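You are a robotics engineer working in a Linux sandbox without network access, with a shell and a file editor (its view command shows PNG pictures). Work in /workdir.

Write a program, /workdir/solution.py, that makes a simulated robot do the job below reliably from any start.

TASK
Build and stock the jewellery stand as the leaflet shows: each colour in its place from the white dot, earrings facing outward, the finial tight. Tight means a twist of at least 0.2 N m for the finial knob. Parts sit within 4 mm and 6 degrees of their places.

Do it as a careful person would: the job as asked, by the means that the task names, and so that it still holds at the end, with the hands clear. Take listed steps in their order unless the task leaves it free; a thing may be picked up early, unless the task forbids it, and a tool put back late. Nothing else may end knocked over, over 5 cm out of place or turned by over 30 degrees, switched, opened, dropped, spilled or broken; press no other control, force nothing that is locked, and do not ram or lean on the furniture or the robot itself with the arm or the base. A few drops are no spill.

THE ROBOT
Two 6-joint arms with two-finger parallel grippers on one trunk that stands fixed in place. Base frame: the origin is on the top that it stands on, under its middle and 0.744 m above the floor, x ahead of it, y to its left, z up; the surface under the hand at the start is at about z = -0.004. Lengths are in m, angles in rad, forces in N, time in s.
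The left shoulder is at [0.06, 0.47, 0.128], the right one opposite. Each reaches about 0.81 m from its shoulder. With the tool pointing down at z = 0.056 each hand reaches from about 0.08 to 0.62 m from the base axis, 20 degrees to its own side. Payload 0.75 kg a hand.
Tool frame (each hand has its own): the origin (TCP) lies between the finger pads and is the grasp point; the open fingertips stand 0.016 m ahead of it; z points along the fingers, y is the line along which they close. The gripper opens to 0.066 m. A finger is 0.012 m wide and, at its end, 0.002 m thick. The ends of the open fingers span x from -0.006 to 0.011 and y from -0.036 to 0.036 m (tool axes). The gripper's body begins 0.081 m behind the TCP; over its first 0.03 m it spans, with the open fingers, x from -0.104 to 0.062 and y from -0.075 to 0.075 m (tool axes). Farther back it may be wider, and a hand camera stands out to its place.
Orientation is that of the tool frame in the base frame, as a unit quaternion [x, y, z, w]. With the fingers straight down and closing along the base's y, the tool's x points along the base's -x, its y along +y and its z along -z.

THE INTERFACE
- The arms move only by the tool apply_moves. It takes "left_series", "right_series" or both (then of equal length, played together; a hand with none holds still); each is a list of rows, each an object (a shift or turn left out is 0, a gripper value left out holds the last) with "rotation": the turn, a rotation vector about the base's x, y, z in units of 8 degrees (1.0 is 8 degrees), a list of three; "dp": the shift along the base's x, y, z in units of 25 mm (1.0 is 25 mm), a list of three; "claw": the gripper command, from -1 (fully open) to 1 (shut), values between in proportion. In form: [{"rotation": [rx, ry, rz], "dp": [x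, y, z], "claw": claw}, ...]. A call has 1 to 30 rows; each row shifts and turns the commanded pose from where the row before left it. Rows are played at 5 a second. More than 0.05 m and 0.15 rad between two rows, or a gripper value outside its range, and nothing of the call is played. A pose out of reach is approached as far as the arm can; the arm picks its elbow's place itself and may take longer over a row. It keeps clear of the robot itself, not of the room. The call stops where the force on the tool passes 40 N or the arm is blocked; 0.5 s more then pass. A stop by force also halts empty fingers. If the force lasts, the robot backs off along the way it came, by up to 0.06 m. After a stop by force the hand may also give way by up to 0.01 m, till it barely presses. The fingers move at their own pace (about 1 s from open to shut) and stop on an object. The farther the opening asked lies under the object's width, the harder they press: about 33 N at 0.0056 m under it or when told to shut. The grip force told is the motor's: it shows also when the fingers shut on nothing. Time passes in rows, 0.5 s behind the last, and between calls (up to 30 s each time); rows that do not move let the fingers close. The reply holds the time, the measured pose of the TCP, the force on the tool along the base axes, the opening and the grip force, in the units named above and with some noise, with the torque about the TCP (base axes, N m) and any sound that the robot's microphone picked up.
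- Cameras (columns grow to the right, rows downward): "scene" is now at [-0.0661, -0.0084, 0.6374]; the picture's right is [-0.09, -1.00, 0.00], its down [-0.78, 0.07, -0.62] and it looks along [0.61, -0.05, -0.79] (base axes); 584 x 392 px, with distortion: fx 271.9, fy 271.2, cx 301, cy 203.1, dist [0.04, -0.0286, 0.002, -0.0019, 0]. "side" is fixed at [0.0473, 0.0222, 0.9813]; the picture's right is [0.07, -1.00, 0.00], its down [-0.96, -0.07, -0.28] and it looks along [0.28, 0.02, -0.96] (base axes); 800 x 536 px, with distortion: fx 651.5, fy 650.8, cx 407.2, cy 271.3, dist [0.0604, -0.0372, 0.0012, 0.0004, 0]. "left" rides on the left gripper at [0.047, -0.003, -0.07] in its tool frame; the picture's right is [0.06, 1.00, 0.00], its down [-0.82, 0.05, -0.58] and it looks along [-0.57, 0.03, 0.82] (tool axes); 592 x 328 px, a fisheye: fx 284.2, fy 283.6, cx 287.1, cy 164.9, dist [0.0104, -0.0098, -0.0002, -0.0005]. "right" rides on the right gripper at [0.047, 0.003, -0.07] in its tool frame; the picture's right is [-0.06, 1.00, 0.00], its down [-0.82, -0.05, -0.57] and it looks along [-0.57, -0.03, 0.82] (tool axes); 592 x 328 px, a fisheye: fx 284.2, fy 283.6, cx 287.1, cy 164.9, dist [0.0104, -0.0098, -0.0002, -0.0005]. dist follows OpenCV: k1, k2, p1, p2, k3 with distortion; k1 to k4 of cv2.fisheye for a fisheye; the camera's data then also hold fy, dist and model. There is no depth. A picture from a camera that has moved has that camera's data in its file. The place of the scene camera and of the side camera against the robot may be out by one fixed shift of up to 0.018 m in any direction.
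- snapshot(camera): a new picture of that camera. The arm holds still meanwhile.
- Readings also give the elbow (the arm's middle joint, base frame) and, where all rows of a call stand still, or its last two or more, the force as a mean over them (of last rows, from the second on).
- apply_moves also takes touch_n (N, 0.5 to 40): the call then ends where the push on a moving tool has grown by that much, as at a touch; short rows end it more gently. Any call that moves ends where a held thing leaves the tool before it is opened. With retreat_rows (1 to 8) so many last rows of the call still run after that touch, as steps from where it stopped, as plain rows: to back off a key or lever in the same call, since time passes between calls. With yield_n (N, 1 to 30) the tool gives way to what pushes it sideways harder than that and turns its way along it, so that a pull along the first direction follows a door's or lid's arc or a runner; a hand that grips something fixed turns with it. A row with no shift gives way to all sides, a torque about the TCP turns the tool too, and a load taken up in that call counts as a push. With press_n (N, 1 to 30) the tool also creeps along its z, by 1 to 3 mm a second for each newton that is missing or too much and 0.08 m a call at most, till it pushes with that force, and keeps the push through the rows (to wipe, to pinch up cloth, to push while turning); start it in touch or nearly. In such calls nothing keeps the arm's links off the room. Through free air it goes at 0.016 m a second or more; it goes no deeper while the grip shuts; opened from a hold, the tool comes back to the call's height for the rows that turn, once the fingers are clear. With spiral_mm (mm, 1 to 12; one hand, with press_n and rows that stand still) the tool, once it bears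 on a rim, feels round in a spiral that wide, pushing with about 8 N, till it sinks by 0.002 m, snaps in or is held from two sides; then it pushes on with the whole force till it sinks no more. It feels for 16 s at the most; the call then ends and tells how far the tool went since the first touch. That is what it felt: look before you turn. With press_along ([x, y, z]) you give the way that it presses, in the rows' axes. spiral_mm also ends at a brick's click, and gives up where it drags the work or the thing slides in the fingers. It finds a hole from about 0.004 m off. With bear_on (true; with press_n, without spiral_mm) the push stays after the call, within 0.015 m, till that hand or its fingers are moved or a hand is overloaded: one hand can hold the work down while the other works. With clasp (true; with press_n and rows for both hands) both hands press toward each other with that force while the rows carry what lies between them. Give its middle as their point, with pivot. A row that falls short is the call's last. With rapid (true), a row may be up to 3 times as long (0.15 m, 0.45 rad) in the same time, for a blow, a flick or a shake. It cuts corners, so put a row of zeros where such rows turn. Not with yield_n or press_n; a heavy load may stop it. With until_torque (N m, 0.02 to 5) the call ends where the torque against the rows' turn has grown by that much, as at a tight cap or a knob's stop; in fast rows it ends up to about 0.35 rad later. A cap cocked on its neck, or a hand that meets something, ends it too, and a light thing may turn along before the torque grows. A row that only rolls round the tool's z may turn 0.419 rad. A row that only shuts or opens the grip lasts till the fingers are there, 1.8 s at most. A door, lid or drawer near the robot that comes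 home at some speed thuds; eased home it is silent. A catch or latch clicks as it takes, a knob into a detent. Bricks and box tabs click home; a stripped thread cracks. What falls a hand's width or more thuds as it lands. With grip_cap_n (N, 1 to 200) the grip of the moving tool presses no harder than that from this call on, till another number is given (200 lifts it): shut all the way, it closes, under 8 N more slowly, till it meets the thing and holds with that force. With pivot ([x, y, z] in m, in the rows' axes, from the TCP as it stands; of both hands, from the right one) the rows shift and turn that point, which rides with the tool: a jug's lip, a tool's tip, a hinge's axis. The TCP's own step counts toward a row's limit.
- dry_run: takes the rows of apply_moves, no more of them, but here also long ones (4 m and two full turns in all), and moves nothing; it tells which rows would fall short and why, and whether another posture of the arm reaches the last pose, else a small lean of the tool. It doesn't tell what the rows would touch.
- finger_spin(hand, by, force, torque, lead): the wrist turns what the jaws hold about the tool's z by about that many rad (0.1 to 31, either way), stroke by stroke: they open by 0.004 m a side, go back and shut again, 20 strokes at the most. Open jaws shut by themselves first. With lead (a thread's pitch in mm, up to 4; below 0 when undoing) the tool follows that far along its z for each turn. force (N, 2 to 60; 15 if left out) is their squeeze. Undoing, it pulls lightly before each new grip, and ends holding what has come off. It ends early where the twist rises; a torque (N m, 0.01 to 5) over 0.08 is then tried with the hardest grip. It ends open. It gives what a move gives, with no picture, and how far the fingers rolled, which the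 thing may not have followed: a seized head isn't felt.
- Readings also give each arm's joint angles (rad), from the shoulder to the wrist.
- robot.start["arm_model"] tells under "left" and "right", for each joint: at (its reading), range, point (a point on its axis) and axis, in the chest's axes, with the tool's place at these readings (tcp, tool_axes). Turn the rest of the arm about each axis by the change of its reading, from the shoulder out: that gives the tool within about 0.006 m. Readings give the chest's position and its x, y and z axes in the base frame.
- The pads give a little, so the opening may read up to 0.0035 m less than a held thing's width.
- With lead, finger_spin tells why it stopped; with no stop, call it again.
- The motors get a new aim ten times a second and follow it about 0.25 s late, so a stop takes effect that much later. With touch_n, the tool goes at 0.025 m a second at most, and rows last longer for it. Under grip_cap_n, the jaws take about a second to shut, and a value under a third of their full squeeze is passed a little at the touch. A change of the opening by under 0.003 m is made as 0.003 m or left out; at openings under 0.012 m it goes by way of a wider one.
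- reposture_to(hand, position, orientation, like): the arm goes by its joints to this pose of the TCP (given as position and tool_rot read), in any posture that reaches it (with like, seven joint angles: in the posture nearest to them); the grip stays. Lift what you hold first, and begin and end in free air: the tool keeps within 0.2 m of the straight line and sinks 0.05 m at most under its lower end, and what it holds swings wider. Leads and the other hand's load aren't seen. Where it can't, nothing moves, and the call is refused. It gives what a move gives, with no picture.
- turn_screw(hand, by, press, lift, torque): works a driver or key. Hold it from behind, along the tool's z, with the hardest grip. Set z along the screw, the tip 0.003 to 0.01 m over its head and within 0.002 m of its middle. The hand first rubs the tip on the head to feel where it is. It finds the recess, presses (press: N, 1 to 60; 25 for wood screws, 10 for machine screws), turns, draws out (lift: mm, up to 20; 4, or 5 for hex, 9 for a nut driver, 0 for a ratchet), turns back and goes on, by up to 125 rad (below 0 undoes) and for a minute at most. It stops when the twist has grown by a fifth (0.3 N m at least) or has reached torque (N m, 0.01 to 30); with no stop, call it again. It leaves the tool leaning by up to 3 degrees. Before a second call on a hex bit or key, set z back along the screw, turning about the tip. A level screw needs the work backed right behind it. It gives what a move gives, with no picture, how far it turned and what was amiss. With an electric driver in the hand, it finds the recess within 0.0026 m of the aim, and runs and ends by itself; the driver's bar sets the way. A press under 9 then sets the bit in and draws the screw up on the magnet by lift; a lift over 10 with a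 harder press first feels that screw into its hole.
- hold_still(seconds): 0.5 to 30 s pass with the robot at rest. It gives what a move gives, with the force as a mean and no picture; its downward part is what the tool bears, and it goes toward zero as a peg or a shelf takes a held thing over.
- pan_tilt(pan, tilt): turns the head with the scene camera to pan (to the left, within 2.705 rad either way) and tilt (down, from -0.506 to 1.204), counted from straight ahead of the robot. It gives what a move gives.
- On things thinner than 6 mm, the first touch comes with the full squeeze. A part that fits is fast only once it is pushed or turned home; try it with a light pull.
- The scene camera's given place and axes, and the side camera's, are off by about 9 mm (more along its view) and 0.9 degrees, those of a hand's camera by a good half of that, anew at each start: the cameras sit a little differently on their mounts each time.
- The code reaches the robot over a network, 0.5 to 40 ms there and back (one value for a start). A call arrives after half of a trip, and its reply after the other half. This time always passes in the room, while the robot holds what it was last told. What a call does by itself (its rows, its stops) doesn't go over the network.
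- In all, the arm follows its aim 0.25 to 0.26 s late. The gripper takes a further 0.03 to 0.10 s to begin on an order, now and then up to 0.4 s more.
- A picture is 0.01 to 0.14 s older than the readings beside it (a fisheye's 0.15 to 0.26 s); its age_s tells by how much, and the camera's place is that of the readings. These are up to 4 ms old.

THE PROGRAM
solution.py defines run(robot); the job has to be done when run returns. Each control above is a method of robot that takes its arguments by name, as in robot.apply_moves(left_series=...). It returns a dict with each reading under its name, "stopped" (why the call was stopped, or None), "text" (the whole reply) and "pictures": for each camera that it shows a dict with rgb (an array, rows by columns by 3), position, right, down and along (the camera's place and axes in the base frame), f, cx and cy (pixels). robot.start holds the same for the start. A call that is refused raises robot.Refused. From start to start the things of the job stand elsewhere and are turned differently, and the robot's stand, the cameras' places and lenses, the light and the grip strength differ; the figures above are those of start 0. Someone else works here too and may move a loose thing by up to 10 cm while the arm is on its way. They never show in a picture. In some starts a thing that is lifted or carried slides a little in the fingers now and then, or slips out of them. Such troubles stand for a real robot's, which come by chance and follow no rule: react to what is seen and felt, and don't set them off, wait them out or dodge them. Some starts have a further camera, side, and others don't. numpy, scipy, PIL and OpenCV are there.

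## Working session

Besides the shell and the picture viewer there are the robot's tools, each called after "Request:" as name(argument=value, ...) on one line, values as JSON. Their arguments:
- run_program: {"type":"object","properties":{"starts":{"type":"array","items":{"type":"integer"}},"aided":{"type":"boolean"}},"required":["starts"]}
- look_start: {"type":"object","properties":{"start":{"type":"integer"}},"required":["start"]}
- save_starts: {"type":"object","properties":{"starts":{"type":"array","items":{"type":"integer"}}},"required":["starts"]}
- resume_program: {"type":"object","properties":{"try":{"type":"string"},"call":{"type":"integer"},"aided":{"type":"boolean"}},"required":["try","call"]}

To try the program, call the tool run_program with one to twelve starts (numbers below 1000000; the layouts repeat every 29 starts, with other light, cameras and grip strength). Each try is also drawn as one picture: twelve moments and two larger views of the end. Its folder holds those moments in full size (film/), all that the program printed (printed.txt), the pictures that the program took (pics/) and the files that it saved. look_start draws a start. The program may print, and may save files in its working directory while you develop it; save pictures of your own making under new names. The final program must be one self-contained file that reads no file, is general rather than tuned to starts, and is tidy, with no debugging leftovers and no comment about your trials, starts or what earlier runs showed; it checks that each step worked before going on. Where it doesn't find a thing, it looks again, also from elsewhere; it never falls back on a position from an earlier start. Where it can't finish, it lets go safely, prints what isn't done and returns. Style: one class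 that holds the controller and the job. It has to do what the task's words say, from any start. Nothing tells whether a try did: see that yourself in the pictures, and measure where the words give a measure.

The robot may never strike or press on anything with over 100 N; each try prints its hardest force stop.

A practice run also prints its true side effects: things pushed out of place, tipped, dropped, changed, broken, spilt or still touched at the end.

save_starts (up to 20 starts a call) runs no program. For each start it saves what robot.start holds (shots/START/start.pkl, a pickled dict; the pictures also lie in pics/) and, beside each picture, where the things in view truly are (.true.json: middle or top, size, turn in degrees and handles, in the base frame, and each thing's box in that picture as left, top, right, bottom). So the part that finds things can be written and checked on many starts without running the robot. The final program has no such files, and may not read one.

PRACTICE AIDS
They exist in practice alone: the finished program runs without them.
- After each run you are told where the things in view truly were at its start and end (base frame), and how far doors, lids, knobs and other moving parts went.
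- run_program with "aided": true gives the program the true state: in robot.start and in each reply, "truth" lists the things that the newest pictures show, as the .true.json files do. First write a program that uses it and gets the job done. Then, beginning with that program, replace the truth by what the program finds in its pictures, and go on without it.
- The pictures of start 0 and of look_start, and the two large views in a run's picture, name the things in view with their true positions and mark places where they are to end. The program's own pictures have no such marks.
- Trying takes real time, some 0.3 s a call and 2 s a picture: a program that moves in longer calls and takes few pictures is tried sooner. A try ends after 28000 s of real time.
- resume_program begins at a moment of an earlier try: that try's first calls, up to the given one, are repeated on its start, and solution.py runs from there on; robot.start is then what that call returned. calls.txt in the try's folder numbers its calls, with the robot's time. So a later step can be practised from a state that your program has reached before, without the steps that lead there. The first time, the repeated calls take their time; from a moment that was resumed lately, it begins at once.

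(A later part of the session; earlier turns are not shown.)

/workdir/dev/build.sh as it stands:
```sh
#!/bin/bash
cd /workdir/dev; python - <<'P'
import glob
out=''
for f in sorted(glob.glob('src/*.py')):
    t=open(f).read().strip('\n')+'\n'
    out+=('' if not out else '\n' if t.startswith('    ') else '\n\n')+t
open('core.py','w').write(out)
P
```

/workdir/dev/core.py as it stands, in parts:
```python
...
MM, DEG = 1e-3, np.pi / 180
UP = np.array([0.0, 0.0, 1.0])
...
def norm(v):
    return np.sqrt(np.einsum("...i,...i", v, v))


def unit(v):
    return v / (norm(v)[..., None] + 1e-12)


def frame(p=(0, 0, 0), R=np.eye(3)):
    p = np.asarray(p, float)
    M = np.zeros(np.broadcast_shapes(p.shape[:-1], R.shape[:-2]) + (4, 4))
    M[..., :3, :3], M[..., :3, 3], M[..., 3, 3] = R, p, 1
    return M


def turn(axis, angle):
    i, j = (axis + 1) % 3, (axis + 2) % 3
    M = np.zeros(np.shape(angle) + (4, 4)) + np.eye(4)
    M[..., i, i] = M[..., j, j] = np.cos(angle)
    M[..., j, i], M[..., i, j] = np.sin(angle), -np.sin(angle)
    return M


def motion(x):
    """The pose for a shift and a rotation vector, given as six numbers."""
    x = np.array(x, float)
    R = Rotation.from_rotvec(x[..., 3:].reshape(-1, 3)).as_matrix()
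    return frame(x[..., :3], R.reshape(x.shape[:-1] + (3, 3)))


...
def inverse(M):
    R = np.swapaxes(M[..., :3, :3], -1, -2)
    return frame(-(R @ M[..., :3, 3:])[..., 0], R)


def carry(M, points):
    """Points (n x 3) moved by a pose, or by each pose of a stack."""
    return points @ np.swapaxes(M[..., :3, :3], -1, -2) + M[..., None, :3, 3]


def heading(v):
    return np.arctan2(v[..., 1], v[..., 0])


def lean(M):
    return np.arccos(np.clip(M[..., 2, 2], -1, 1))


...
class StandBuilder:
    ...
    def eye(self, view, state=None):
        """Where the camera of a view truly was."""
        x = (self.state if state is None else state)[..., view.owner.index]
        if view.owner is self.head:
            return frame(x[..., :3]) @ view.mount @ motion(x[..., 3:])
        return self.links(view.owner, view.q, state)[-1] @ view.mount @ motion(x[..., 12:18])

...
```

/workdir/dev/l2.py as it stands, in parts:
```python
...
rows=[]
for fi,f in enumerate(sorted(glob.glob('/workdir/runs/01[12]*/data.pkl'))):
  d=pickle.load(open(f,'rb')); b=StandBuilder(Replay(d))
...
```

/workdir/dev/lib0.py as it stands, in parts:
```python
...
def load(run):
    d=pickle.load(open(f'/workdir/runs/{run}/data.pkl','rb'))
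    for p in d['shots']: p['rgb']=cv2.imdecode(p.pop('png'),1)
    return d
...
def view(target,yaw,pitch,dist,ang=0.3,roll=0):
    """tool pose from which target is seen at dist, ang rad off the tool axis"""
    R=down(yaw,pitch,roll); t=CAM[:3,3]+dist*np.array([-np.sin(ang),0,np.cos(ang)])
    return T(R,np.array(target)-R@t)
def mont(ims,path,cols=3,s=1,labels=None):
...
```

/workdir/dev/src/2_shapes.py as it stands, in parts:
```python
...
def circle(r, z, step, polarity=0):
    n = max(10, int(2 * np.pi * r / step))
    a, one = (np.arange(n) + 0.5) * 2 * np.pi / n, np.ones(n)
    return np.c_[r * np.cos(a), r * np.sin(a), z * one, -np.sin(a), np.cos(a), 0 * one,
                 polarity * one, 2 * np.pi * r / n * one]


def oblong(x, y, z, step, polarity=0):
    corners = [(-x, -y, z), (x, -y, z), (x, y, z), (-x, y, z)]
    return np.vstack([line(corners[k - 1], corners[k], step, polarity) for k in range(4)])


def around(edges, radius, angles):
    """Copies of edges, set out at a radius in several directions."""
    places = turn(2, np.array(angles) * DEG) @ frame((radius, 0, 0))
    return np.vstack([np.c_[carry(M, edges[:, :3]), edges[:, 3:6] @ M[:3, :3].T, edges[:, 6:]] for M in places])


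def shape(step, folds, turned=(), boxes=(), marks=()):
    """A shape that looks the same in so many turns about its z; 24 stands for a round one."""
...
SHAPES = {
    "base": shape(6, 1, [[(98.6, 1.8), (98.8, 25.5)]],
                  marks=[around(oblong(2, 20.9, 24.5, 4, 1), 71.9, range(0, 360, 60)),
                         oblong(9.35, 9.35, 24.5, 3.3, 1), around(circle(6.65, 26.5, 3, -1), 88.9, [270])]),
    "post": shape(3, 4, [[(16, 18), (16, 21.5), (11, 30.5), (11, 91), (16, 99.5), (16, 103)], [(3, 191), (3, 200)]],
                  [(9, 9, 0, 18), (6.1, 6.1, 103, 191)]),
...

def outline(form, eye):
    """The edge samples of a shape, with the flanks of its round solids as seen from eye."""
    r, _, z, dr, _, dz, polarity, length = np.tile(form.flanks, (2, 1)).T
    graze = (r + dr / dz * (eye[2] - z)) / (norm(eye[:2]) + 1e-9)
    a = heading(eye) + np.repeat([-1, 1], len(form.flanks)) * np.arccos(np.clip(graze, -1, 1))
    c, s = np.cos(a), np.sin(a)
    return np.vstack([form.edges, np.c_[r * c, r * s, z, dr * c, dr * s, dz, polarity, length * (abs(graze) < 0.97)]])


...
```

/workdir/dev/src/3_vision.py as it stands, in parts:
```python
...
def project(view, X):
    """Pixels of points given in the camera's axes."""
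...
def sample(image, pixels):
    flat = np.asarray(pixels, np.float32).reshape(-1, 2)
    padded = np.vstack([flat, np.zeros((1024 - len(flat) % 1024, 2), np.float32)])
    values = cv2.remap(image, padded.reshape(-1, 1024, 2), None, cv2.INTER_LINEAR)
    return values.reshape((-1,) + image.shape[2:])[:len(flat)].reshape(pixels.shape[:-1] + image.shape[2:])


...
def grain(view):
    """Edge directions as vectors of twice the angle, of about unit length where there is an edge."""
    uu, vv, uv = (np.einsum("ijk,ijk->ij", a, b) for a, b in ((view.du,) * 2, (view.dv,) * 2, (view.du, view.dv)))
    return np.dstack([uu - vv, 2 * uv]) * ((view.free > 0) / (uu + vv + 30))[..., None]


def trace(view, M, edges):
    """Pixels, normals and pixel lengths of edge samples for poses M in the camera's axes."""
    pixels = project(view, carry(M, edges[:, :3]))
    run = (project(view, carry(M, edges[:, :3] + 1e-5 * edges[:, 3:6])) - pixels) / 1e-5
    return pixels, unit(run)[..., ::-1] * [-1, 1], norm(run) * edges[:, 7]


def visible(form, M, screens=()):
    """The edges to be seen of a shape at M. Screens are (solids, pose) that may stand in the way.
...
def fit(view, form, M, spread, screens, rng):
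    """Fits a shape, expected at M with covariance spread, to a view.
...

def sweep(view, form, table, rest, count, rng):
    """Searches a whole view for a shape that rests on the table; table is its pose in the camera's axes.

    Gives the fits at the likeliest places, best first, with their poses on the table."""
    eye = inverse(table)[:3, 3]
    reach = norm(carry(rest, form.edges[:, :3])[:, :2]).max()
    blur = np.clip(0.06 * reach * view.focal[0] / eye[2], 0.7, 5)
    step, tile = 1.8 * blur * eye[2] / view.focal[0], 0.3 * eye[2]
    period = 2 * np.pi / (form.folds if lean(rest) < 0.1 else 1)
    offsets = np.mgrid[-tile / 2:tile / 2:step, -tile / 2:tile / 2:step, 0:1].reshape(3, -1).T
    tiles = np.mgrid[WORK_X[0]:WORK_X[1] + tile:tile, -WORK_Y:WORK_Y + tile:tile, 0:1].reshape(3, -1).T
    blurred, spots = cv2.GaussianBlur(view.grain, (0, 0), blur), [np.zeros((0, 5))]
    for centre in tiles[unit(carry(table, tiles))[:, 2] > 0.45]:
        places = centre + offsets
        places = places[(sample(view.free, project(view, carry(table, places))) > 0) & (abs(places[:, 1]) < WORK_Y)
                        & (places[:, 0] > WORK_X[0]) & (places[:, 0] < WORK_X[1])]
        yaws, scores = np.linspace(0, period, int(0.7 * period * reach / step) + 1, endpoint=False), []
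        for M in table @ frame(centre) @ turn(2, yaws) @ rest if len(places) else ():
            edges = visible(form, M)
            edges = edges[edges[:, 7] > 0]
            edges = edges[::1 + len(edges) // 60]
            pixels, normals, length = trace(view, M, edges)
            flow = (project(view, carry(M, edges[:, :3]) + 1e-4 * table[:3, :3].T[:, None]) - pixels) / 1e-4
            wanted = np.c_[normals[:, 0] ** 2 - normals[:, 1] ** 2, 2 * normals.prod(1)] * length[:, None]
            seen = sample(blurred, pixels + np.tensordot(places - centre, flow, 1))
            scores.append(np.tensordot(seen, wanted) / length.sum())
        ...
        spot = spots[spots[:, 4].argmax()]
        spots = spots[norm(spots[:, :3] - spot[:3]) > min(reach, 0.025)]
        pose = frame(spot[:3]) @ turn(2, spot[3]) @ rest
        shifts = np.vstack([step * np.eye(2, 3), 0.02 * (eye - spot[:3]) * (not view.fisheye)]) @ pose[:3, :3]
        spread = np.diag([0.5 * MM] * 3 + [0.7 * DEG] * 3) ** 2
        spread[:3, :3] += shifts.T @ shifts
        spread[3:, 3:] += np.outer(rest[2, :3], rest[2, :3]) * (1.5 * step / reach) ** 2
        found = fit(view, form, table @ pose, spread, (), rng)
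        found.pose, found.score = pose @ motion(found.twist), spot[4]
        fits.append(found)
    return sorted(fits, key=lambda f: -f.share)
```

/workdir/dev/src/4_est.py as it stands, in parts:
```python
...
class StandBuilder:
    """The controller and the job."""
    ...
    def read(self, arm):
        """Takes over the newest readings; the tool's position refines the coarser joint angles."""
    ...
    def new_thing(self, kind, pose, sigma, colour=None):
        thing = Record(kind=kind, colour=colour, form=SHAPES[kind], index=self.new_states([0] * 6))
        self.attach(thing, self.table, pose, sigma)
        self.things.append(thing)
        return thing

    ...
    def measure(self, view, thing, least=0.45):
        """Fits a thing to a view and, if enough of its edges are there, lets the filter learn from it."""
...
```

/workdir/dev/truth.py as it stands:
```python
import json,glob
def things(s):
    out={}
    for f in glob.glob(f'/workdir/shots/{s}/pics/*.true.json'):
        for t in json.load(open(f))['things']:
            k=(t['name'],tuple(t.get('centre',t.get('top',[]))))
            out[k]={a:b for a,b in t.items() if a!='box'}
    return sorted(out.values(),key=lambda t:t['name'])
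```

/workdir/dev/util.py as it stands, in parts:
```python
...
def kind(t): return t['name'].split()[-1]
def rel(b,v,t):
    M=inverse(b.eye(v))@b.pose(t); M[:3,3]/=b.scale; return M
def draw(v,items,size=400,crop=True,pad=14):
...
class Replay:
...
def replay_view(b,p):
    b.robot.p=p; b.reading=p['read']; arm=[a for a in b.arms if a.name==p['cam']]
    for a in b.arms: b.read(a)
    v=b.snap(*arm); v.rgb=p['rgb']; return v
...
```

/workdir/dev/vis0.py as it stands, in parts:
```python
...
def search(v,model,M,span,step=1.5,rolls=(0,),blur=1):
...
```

View /tmp/v/a.png

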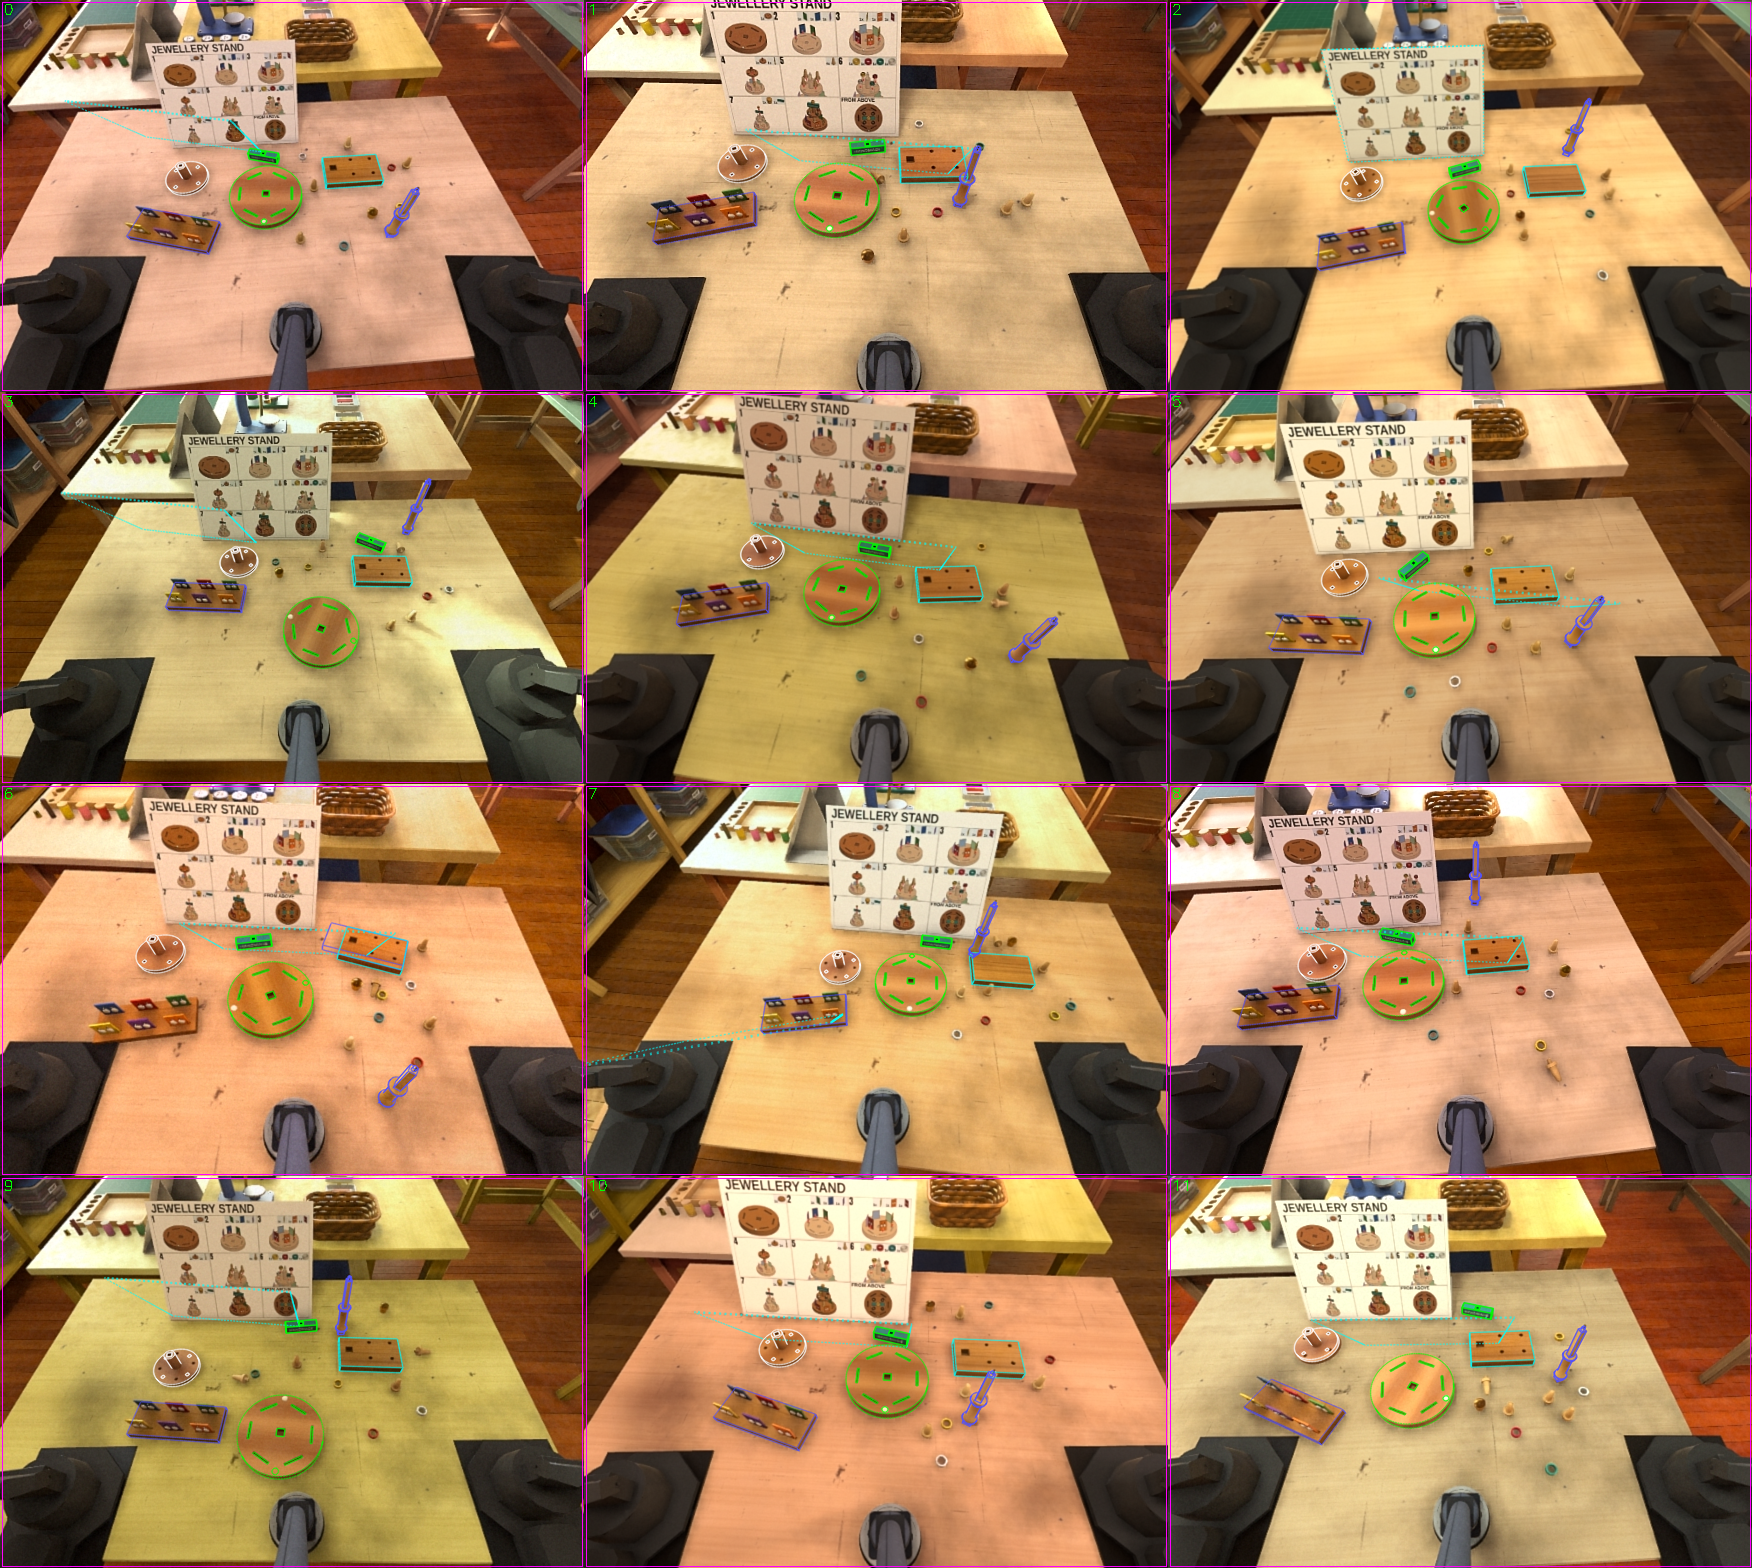

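```bash
cd /workdir/dev; python - <<'E'
t=open('src/2_shapes.py').read()
t=t.replace('''"base": shape(6, 1, [[(98.6, 1.8), (98.8, 25.5)]],
                  marks=[around(oblong(2, 20.9, 24.5, 4, 1), 71.9, range(0, 360, 60)),
                         oblong(9.35, 9.35, 24.5, 3.3, 1), around(circle(6.65, 26.5, 3, -1), 88.9, [270])]),''','''"base": shape(6, 6, [[(98.6, 1.8), (98.8, 25.5)]],
                  marks=[around(oblong(2, 20.9, 24.5, 4, 1), 71.9, range(0, 360, 60)), oblong(9.35, 9.35, 24.5, 3.3, 1)]),''')
t=t.replace('''

def outline(form, eye):''','''

def resting(kind, axis, angle):
    """The pose of a shape that is tipped over about an axis and rests on z = 0."""
    M = turn(axis, angle * DEG) @ frame(-UP * SHAPES[kind].height / 2)
    return frame(-UP * carry(M, SHAPES[kind].edges[:, :3])[:, 2].min()) @ M


# The ways in which each kind may rest on the table: the pose, and the range of turns to search.
RESTS = {kind: [(frame(), 2 * np.pi / form.folds)] for kind, form in SHAPES.items()}
RESTS["leaflet"] = [(turn(2, -90 * DEG) @ turn(0, -30 * DEG), 90 * DEG)]
RESTS["block"] += [(resting("block", axis, 90), np.pi) for axis in (0, 1)]
RESTS["cone"] += [(resting("cone", 1, 102.5), 2 * np.pi)]


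def outline(form, eye):''')
open('src/2_shapes.py','w').write(t)
t=open('src/3_vision.py').read()
t=t.replace("def sweep(view, form, table, rest, count, rng):",'''def spin(view, form, M):
    """The turn about its z that lays a round shape's holes best on dark patches."""
    marks, turns = form.edges[form.edges[:, 6] != 0], turn(2, np.linspace(-np.pi, np.pi, 60) / form.folds)
    pixels, normals, length = trace(view, M @ turns, marks)
    slope = sample(view.du, pixels).sum(2) * normals[..., 0] + sample(view.dv, pixels).sum(2) * normals[..., 1]
    return turns[(slope * length * (sample(view.free, pixels) > 0)).sum(1).argmax()]


def sweep(view, form, table, rest, period, count, rng):''')
t=t.replace("    period = 2 * np.pi / (form.folds if lean(rest) < 0.1 else 1)\n","")
t=t.replace("        yaws, scores = np.linspace(0, period, int(0.7 * period * reach / step) + 1, endpoint=False), []\n","        scores = []\n")
t=t.replace("    offsets = np.mgrid[-tile","    yaws = np.linspace(-period / 2, period / 2, int(0.7 * period * reach / step) + 1, endpoint=False)\n    offsets = np.mgrid[-tile")
t=t.replace('''        found.pose, found.score = pose @ motion(found.twist), spot[4]
''','''        if form.edges[:, 6].any() and len(form.flanks):
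            pose = pose @ motion(found.twist)
            pose = pose @ spin(view, form, table @ pose)
            found = fit(view, form, table @ pose, spread / 9, (), rng)
        found.pose, found.score = pose @ motion(found.twist), spot[4]
''')
open('src/3_vision.py','w').write(t)
E
./build.sh
cat > d1.py <<'E'
from util import *
from truth import things
import glob,time,sys
def loadrun(f):
    d=pickle.load(open(f,'rb'))
    for p in d['shots']: p['rgb']=cv2.imdecode(p['png'],1)
    return d
def sw(b,v,k,n=6):
    T=inverse(b.eye(v))@b.pose(b.table); T[:3,3]/=b.scale
    F=sorted(sum([sweep(v,SHAPES[k],T,*r,n,b.rng) for r in RESTS[k]],[]),key=lambda f:-f.share)
    for f in F: f.M=T@f.pose; f.pose[:3,3]*=b.scale; f.pose=b.pose(b.table)@f.pose
    return F
if __name__=='__main__':
  ims=[]
  for f in sorted(glob.glob('/workdir/runs/01[12]*/data.pkl')):
    n=int(f.split('start')[1].split('/')[0]); d=loadrun(f); b=StandBuilder(Replay(d)); b.state[b.table.index]=-.005; v=replay_view(b,d['shots'][0])
    items=[]; tr={kind(t):t for t in things(n)}; out=''
    for k in ('leaflet','base','block','rack','tier','sign','post'):
        t0=time.time(); F=sw(b,v,k); o=[x for x in F if norm(x.pose[:2,3]-F[0].pose[:2,3])>.06]
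        out+=' %s %d/%d'%(k[:2],F[0].share*100,o[0].share*100 if o else 0)
        if k in tr: p=360/SHAPES[k].folds; out+='(%d %d)'%(norm(F[0].pose[:2,3]-tr[k]['centre'][:2])*1e3,(heading(F[0].pose[:,0])/DEG-tr[k]['yaw']+p/2)%p-p/2)
        M=F[0].M; items.append((M,visible(SHAPES[k],M)))
    print(n,out); ims.append(draw(v,items,500))
  mont(ims[:12],'/tmp/v/a.png',3)
E
OPENBLAS_NUM_THREADS=1 python d1.py
```

```text
0  le 81/63 ba 79/17(12 0) bl 90/67 ra 92/70 ti 84/50(8 0) si 90/64(19 0) po 59/50(14 -9)
10  le 76/67 ba 81/35(20 0) bl 84/70 ra 87/69 ti 87/43(24 0) si 92/65(10 0) po 73/51(9 -20)
13  le 78/62 ba 75/27(8 0) bl 90/58 ra 72/65 ti 72/42(5 0) si 77/62(12 0) po 68/45(21 17)
16  le 78/49 ba 81/32(2 1) bl 86/72 ra 79/65 ti 79/50(8 1) si 92/63(4 2) po 62/44(7 -31)
19  le 58/55 ba 74/30(14 -1) bl 83/63 ra 83/61 ti 78/43(21 0) si 89/47(19 0) po 60/44(4 2)
20  le 61/61 ba 80/0(3 0) bl 88/73 ra 76/70 ti 84/46(3 0) si 85/58(8 0) po 67/47(6 0)
23  le 76/62 ba 81/24(20 0) bl 91/67 ra 68/66 ti 81/48(23 0) si 93/55(32 -1) po 52/45(12 6)
24  le 75/58 ba 75/33(3 0) bl 86/62 ra 74/65 ti 74/54(2 0) si 88/50(11 1) po 51/38(18 41)
27  le 85/62 ba 81/26(4 0) bl 91/70 ra 80/71 ti 84/46(5 0) si 87/54(6 0) po 72/40(6 -7)
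28  le 83/65 ba 75/31(13 1) bl 85/71 ra 82/67 ti 76/46(21 0) si 84/58(21 0) po 65/47(23 -14)
3  le 66/61 ba 77/27(11 0) bl 85/69 ra 75/63 ti 78/44(17 0) si 84/59(5 0) po 52/45(11 19)
5  le 68/68 ba 80/20(16 0) bl 87/62 ra 68/62 ti 56/51(38 -1) si 80/59(23 0) po 72/42(14 -2)
9  le 78/50 ba 74/30(4 0) bl 83/75 ra 70/63 ti 79/51(5 -1) si 81/68(9 0) po 60/50(11 21)
```

```bash
cd /workdir/dev; cat > d2.py <<'E'
from d1 import *
def sil(v,form,M):
    m=np.zeros(v.free.shape,np.uint8); a=np.arange(16)*np.pi/8
    for box,x,y,z0,z1 in form.solids:
        P=np.array([(i*x,j*y,z) for i in(-1,1) for j in(-1,1) for z in(z0,z1)]) if box else np.vstack([np.c_[r*np.cos(a),r*np.sin(a),z+0*a] for r,z in((x,z0),(y,z1))])
        cv2.fillConvexPoly(m,cv2.convexHull(project(v,carry(M,P)).round().astype(np.int32)),1)
    return m
def col(v,form,M):
    m=sil(v,form,M); i=cv2.erode(m,np.ones((3,3)))>0; o=(cv2.dilate(m,np.ones((11,11)))>0)&~(cv2.dilate(m,np.ones((5,5)))>0)
    if not i.any(): i=m>0
    L=np.log(v.colour+8); a,c=np.median(L[i],0),np.median(L[o],0)
    return np.array([a[0]-a[1],a[1]-a[2],a.mean()-c.mean(),c[0]-c[1],c[1]-c[2]])
if __name__=='__main__':
  C={}; ims=[]
  for f in sorted(glob.glob('/workdir/runs/01[12]*/data.pkl')):
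    n=int(f.split('start')[1].split('/')[0]); d=loadrun(f); b=StandBuilder(Replay(d)); b.state[b.table.index]=-.005; v=replay_view(b,d['shots'][0])
    for k in ('base','block','leaflet','rack','tier','sign','post'):
        F=sw(b,v,k); C.setdefault(k,[]).append(col(v,SHAPES[k],F[0].M))
        v.free[cv2.dilate(sil(v,SHAPES[k],F[0].M),np.ones((3,3)))>0]=0; v.grain=grain(v)
    items=[]
    for k in ('ring','cone','finial'):
        tr=[t for t in things(n) if kind(t)==k]; t0=time.time(); F=sw(b,v,k,12); out=''
        for x in F[:12]:
            g=[t for t in tr if norm(x.pose[:2,3]-t['centre'][:2])<.035 and (t['tilt']>30)==(lean(x.pose)>1)]
            out+=' %d/%d%s'%(x.share*100,x.score*100,'*'*len(g))
        items.append([(x.M,visible(SHAPES[k],x.M)) for x in F[:6]])
        print(n,k,out,'%.1f'%(time.time()-t0))
    ims.append(draw(v,sum(items,[]),584,crop=False))
  for k in C: print(k,np.mean(C[k],0),np.std(C[k],0),np.min(C[k],0),np.max(C[k],0))
  mont(ims[:6],'/tmp/v/a.png',3)
E
OPENBLAS_NUM_THREADS=1 python d2.py
```

```text
0 ring  80/76* 78/73* 68/77 61/37* 60/55 58/72 56/35 49/42 48/42 39/44* 33/36 21/34 0.1
0 cone  74/64* 73/51 71/48* 64/49 63/55 63/36* 63/61* 62/49 58/65* 57/32 56/36 55/29 1.7
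0 finial  63/38 59/73 50/59 47/36 46/36 45/75 42/71 40/32 38/52 33/43 32/35 32/31 0.1
10 ring  85/73* 76/69* 62/56* 58/48 57/33 55/45 53/64 53/47 49/42* 42/49 42/37 37/35 0.2
10 cone  67/47 66/46* 61/40 58/39 58/32 57/39 54/40* 53/50 52/32 51/28* 51/35 49/44* 2.2
10 finial  64/68 53/41 53/64 52/45 49/26 49/28 45/36 45/37 41/31 40/60 40/59 23/27 0.2
13 ring  79/78* 75/79* 75/55 69/75 65/38* 61/66* 49/44 48/74 41/56 41/47* 40/36 33/54 0.1
13 cone  71/62* 70/50 68/52 62/46 61/68* 60/56 56/47 55/40 55/47 52/59* 52/36 50/38 1.8
13 finial  54/37 51/59 49/71 45/72 43/32 39/53 39/63 35/32 35/43 31/52 29/64 22/33 0.2
16 ring  85/67* 81/70* 77/38 76/65 70/45 57/45* 55/41 48/60* 40/36* 35/39* 32/38 27/46 0.1
16 cone  73/39 70/45* 65/42 63/36* 60/34 58/44 52/40 52/35 51/34 50/33 48/42 47/52* 1.7
16 finial  59/35 52/37 50/36 47/54 46/63 44/51 43/55 39/36 36/39 33/34 32/34 24/42 0.2
19 ring  82/80* 75/81* 70/54 61/67 57/40 52/43* 50/72* 48/32 47/32 43/45* 42/48 36/36 0.2
19 cone  81/61* 70/46 68/66 57/58 55/47* 52/61 52/29 51/39* 49/34 48/41 48/46* 47/43 2.0
19 finial  67/59 48/59 47/75 45/31 45/44 43/47 41/39 36/68 34/34 30/44 14/44 14/38 0.2
20 ring  80/78* 79/68* 68/79* 64/54* 64/69 62/39 55/53 53/42 45/42 33/33 30/52 17/50 0.2
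20 cone  74/54 68/38* 64/52 61/34* 54/31* 54/39 52/38 52/37 51/41* 50/32 50/31 48/36 2.0
20 finial  67/67 52/33 50/35 49/33 49/56 48/66 42/69 37/45 33/46 33/34 31/34 13/55 0.2
23 ring  82/54* 73/62 71/45 70/78* 61/64* 59/52* 56/52 54/40 50/39 49/36 36/47 30/52 0.2
23 cone  68/51 64/37 62/59* 58/36 54/31 53/38 53/44* 53/54 52/34 52/36 49/42 48/36 2.2
23 finial  61/49 57/33 56/60 54/43 49/33 43/50 42/36 38/41 36/38 35/51 26/70 24/33 0.2
24 ring  74/72* 72/75* 69/49 60/73* 58/56 57/58* 56/48 55/44 51/46 43/77* 42/59* 34/38 0.2
24 cone  83/49* 63/42* 61/41 60/38 60/54 60/42* 57/38 56/48 56/49 53/36 53/37 52/41 1.8
24 finial  69/68 62/57 49/40 47/39 38/39 36/46 35/56 35/41 34/38 33/35 30/69 24/66 0.1
27 ring  84/75* 78/77* 70/46 67/63 63/69* 61/61* 60/63 57/38 55/39 52/39 50/39 19/39 0.2
27 cone  74/60* 73/60* 65/46 64/39 64/42 61/35 61/47 60/37 58/48* 58/48 57/56 55/34 2.2
27 finial  60/65 58/58 56/48 49/62 48/39 47/41 47/42 47/60 46/80 44/31 40/37 39/36 0.2
28 ring  82/71* 82/73* 69/60 62/50* 61/44 60/37 57/57 56/66* 56/61 49/44 38/49 34/60* 0.1
28 cone  74/54* 70/50 69/38* 65/57* 65/44 64/49 62/47 59/38 54/29 53/31 49/50 48/32 2.0
28 finial  57/56 53/32 51/31 50/35 46/54 44/38 44/55 42/60 42/64 38/35 37/52 36/43 0.2
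3 ring  77/76* 74/78* 72/73* 62/55 58/63* 57/41 49/39 47/52 44/42 42/34 40/44 29/37 0.2
3 cone  73/47 70/49* 70/46* 67/38 57/51 57/34 55/51 54/30 54/42 51/35 51/40 50/30 2.2
3 finial  62/56 61/63 59/55 53/34 50/37 47/32 46/37 40/56 39/53 37/52 37/37 29/35 0.2
5 ring  78/75* 71/81* 71/67* 65/52* 64/44 58/40 58/52 58/68 42/48 32/39 28/41 23/43 0.2
5 cone  74/39 70/51 66/37 66/46* 64/42 61/42* 61/58 58/37 58/35 57/36 57/38 56/35 2.2
5 finial  58/53 56/72 53/36 46/63 45/46 44/33 44/36 42/76 41/34 39/44 36/34 27/42 0.2
9 ring  69/65* 66/65 60/76* 58/45 57/54 56/67* 54/38* 54/59 51/56* 51/39 40/39 37/37 0.2
9 cone  59/60* 58/40 56/37 54/42 53/35 53/36 52/32* 51/45* 49/30 49/42 48/39 47/29 1.9
9 finial  53/31 52/50 52/58 50/53 47/46 46/36 43/33 41/32 40/53 34/44 33/64 33/30 0.2
base [ 0.44  0.58 -0.17  0.24  0.43] [0.06 0.12 0.11 0.08 0.14] [ 0.33  0.41 -0.37  0.13  0.2 ] [ 0.54  0.91 -0.02  0.4   0.74]
block [ 0.43  0.75 -0.33  0.24  0.42] [0.07 0.09 0.11 0.08 0.14] [ 0.32  0.6  -0.52  0.13  0.19] [ 0.57  0.9  -0.2   0.38  0.72]
leaflet [0.1  0.16 0.27 0.2  0.34] [0.05 0.07 0.12 0.08 0.11] [0.   0.04 0.   0.06 0.15] [0.18 0.3  0.45 0.35 0.63]
rack [ 0.44  0.68 -0.49  0.24  0.42] [0.07 0.08 0.12 0.08 0.14] [ 0.34  0.55 -0.7   0.13  0.2 ] [ 0.58  0.83 -0.32  0.38  0.71]
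tier [ 0.41  0.46 -0.35  0.23  0.4 ] [0.14 0.19 0.1  0.08 0.13] [-0.02 -0.02 -0.53  0.12  0.18] [ 0.55  0.73 -0.16  0.38  0.66]
sign [-0.38  0.2  -0.56  0.23  0.41] [0.09 0.07 0.1  0.08 0.14] [-0.52  0.1  -0.75  0.13  0.2 ] [-0.25  0.31 -0.41  0.38  0.7 ]
post [ 0.34  0.62 -0.31  0.23  0.43] [0.06 0.08 0.11 0.08 0.14] [ 0.22  0.52 -0.56  0.13  0.2 ] [ 0.44  0.72 -0.18  0.38  0.74]
```

```bash
cd /workdir/dev; cat > d3.py <<'E'
from d2 import *
def feats(v,form,M):
    m=sil(v,form,M); f=v.free>0; i=(cv2.erode(m,np.ones((3,3)))>0); o=(cv2.dilate(m,np.ones((11,11)))>0)&~(cv2.dilate(m,np.ones((5,5)))>0)&f
    if form is SHAPES['ring']:
        h=np.zeros_like(m); cv2.fillConvexPoly(h,cv2.convexHull(project(v,carry(M,circle(9.5,0,3)[:,:3]*MM)).round().astype(np.int32)),1); i&=h==0
    if not (i&f).any() or not o.any(): return np.zeros(7)
    L=np.log(v.colour+8)@np.array([[1,-1,0],[0,.7,-.7],[.07,.07,.07]]).T; A,B=L[i&f],L[o]; a,c=np.median(A,0),np.median(B,0)
    return np.array([(i&f).sum()/i.sum(),(norm(A-a)<norm(A-c)).mean(),(norm(B-c)<norm(B-a)).mean(),norm(a-c),a[0],a[1]/.7,(a[2]-c[2])/.21])
def calibrated(f):
    n=int(f.split('start')[1].split('/')[0]); d=loadrun(f); b=StandBuilder(Replay(d)); b.state[b.table.index]=-.005; v=replay_view(b,d['shots'][0]); T={}
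    for k in ('base','block','leaflet','rack','tier','sign','post'):
        F=sw(b,v,k); F=[x for x in F if all(norm(x.pose[:2,3]-b.pose(t)[:2,3])>.05 for t in T.values())]
        T[k]=b.new_thing(k,F[0].pose,[15,15,.05,.02,.02,3] if k!='leaflet' else [15,15,10,2,2,3]); b.measure(v,T[k])
    for p in d['shots']:
        if p['tag'] in('fingers','cal'):
            v=replay_view(b,p)
            if p['tag']=='cal': b.measure(v,T['base'])
    return n,d,b,T
if __name__=='__main__':
  R=[]
  for f in sorted(glob.glob('/workdir/runs/01[12]*/data.pkl')):
    if '23' in f: continue
    n,d,b,T=calibrated(f); print(n,'scale %.3f %.3f'%(b.scale,[t['size'][0]/.196 for t in things(n) if kind(t)=='base'][0]),end=' ')
    for p in d['shots']:
        if p['tag']!='survey': continue
        v=replay_view(b,p)
        for k,t in T.items():
            x=b.measure(v,t)
        for t in b.things:
            M=rel(b,v,t)
            if unit(M[:3,3])[2]>.2: v.free[cv2.dilate(sil(v,t.form,M),np.ones((5,5)))>0]=0
        v.grain=grain(v)
        for k in ('ring','cone','finial'):
            for x in sw(b,v,k,8):
                if x.share<.4: continue
                near=[t for t in things(n) if kind(t) in('ring','cone') and norm(x.pose[:2,3]-t['centre'][:2])<.03]
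                g=[t for t in near if kind(t)==k and norm(x.pose[:2,3]-t['centre'][:2])<.005 and (t['tilt']>30)==(lean(x.pose)>1)]
                E=visible(SHAPES[k],x.M); full=trace(v,x.M,E)[2].sum()
                R.append(dict(n=n,k=k+'L'*int(lean(x.pose)>1),true=len(g),near=len(near),share=x.share,score=x.score,d=norm(x.M[:3,3]),part=x.length/full,f=feats(v,SHAPES[k],x.M),im=draw(v,[(x.M,E)],100,pad=8),p=x.pose[:3,3],view=id(p)))
    print(flush=True)
  pickle.dump(R,open('/tmp/R.pkl','wb'))
E
OPENBLAS_NUM_THREADS=1 python d3.py; cat > /tmp/a.py <<'E'
import sys; sys.path.insert(0,'/workdir/dev')
from util import *
R=pickle.load(open('/tmp/R.pkl','rb')); R=[r for r in R if r['part']>.8 and r['d']<.45]
for k in('ring','cone','coneL','finial'):
  for t in(1,0):
    S=[r for r in R if r['k']==k and bool(r['true'])==t]
    if S:
      print(k,t,len(S))
      for nm,g in dict(share=lambda r:r['share'],score=lambda r:r['score'],inn=lambda r:r['f'][1],out=lambda r:r['f'][2],con=lambda r:r['f'][3],prod=lambda r:r['share']*(r['f'][1]+r['f'][2]-1)).items(): print('   ',nm,np.percentile([g(r) for r in S],[0,5,25,50,75,95,100]))
E
python /tmp/a.py
```

```text
0 scale 0.982 0.980 
10 scale 0.971 0.969 
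13 scale 0.933 0.934 
16 scale 0.959 0.959 
19 scale 0.933 0.929 
20 scale 0.953 0.949 
24 scale 0.976 0.969 
27 scale 1.000 0.995 
28 scale 0.996 0.995 
3 scale 0.969 0.964 
5 scale 1.000 1.000 
9 scale 0.931 0.929 
ring 1 29
    share [0.49 0.52 0.57 0.61 0.7  0.8  0.86]
    score [0.53 0.6  0.74 0.81 0.84 0.87 0.88]
    inn [0.79 0.81 0.87 0.96 1.   1.   1.  ]
    out [1. 1. 1. 1. 1. 1. 1.]
    con [0.16 0.2  0.33 0.58 0.72 0.98 1.15]
    prod [0.4  0.48 0.52 0.58 0.66 0.8  0.86]
ring 0 193
    share [0.4  0.4  0.43 0.49 0.59 0.78 0.86]
    score [0.18 0.27 0.36 0.47 0.76 0.86 0.9 ]
    inn [0.54 0.66 0.83 0.92 0.97 1.   1.  ]
    out [0.52 0.59 0.8  0.89 1.   1.   1.  ]
    con [0.   0.07 0.17 0.29 0.65 0.93 1.21]
    prod [0.08 0.17 0.29 0.37 0.51 0.74 0.86]
cone 1 26
    share [0.41 0.42 0.46 0.52 0.59 0.66 0.73]
    score [0.21 0.26 0.35 0.42 0.48 0.53 0.59]
    inn [0.74 0.79 0.89 0.94 0.99 1.   1.  ]
    out [0.81 0.86 0.98 1.   1.   1.   1.  ]
    con [0.08 0.1  0.16 0.17 0.2  0.24 0.34]
    prod [0.35 0.37 0.4  0.45 0.54 0.61 0.62]
cone 0 143
    share [0.4  0.41 0.43 0.47 0.55 0.68 0.78]
    score [0.2  0.25 0.35 0.43 0.52 0.64 0.78]
    inn [0.57 0.6  0.65 0.77 0.9  1.   1.  ]
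    out [0.53 0.58 0.83 0.99 1.   1.   1.  ]
    con [0.04 0.1  0.18 0.25 0.41 0.6  0.67]
    prod [0.06 0.14 0.26 0.32 0.41 0.59 0.7 ]
coneL 0 158
    share [0.4  0.4  0.43 0.45 0.5  0.57 0.65]
    score [0.16 0.21 0.25 0.3  0.36 0.44 0.51]
    inn [0.52 0.6  0.69 0.8  0.92 0.99 1.  ]
    out [0.55 0.6  0.79 0.92 1.   1.   1.  ]
    con [0.01 0.09 0.16 0.25 0.51 0.8  1.18]
    prod [0.1  0.2  0.26 0.32 0.36 0.43 0.64]
finial 0 104
    share [0.4  0.41 0.43 0.47 0.57 0.74 0.78]
    score [0.19 0.22 0.28 0.41 0.59 0.71 0.82]
    inn [0.53 0.6  0.69 0.79 0.91 0.98 1.  ]
    out [0.54 0.58 0.76 0.99 1.   1.   1.  ]
    con [0.05 0.08 0.15 0.25 0.55 0.72 0.96]
    prod [0.1  0.15 0.24 0.31 0.43 0.69 0.77]
```

```bash
cd /workdir/dev; cat > /tmp/a.py <<'E'
import sys; sys.path.insert(0,'/workdir/dev')
from util import *
from truth import things
R=pickle.load(open('/tmp/R.pkl','rb')); R=[r for r in R if r['part']>.8 and r['d']<.45]
for r in R: r['m']=r['share']*(r['f'][1]+r['f'][2]-1)
R.sort(key=lambda r:-r['m']); K=[]
for r in R:
    o=[k for k in K if k['view']==r['view'] and k['n']==r['n'] and norm(k['p'][:2]-r['p'][:2])<.03]
    if o: o[0].setdefault('alt',r)
    else: K.append(r)
TT={n:things(n) for n in set(r['n'] for r in R)}
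lab=[]
for r in K:
    t=min(TT[r['n']],key=lambda t:norm(r['p'][:2]-t['centre'][:2])); e=norm(r['p'][:2]-t['centre'][:2])
    r['ok']=kind(t)+'L'*(t['tilt']>30)==r['k'] and e<.015; r['e']=e
print(np.percentile([r['e']*1e3 for r in K if r['ok']],[0,25,50,75,95,100]))
for k in('ring','cone','coneL'): print(k,np.array(sorted(r['m'] for r in K if r['ok'] and r['k']==k)))
S=[r for r in K if not r['ok']][:60]+[r for r in K if r['ok']][-24:]
mont([r['im'] for r in S],'/tmp/v/a.png',12,1.3,['%s %d %d'%(r['k'][0]+r['k'][-1],r['share']*100,r['m']*100) for r in S])
E
python /tmp/a.py
```

```text
[ 0.51  3.42  5.44  7.47 12.56 14.37]
ring [0.2  0.35 0.37 0.4  0.41 0.42 0.44 0.46 0.46 0.47 0.48 0.48 0.49 0.5  0.5  0.51 0.52 0.52 0.52 0.52 0.53 0.54 0.55 0.55 0.55 0.55 0.56 0.56 0.57 0.57 0.58 0.58 0.58 0.58 0.58 0.58 0.59 0.59 0.6
 0.6  0.6  0.61 0.62 0.63 0.63 0.63 0.63 0.64 0.65 0.65 0.66 0.66 0.66 0.67 0.67 0.68 0.68 0.69 0.7  0.71 0.72 0.73 0.74 0.74 0.75 0.75 0.78 0.78 0.78 0.8  0.8  0.81 0.81 0.83 0.86 0.86]
cone [0.33 0.35 0.35 0.35 0.38 0.38 0.39 0.4  0.4  0.41 0.42 0.42 0.43 0.44 0.44 0.44 0.47 0.48 0.49 0.49 0.5  0.51 0.53 0.53 0.53 0.55 0.58 0.58 0.58 0.58 0.59 0.6  0.6  0.61 0.62 0.62 0.62 0.68]
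coneL [0.56]
```

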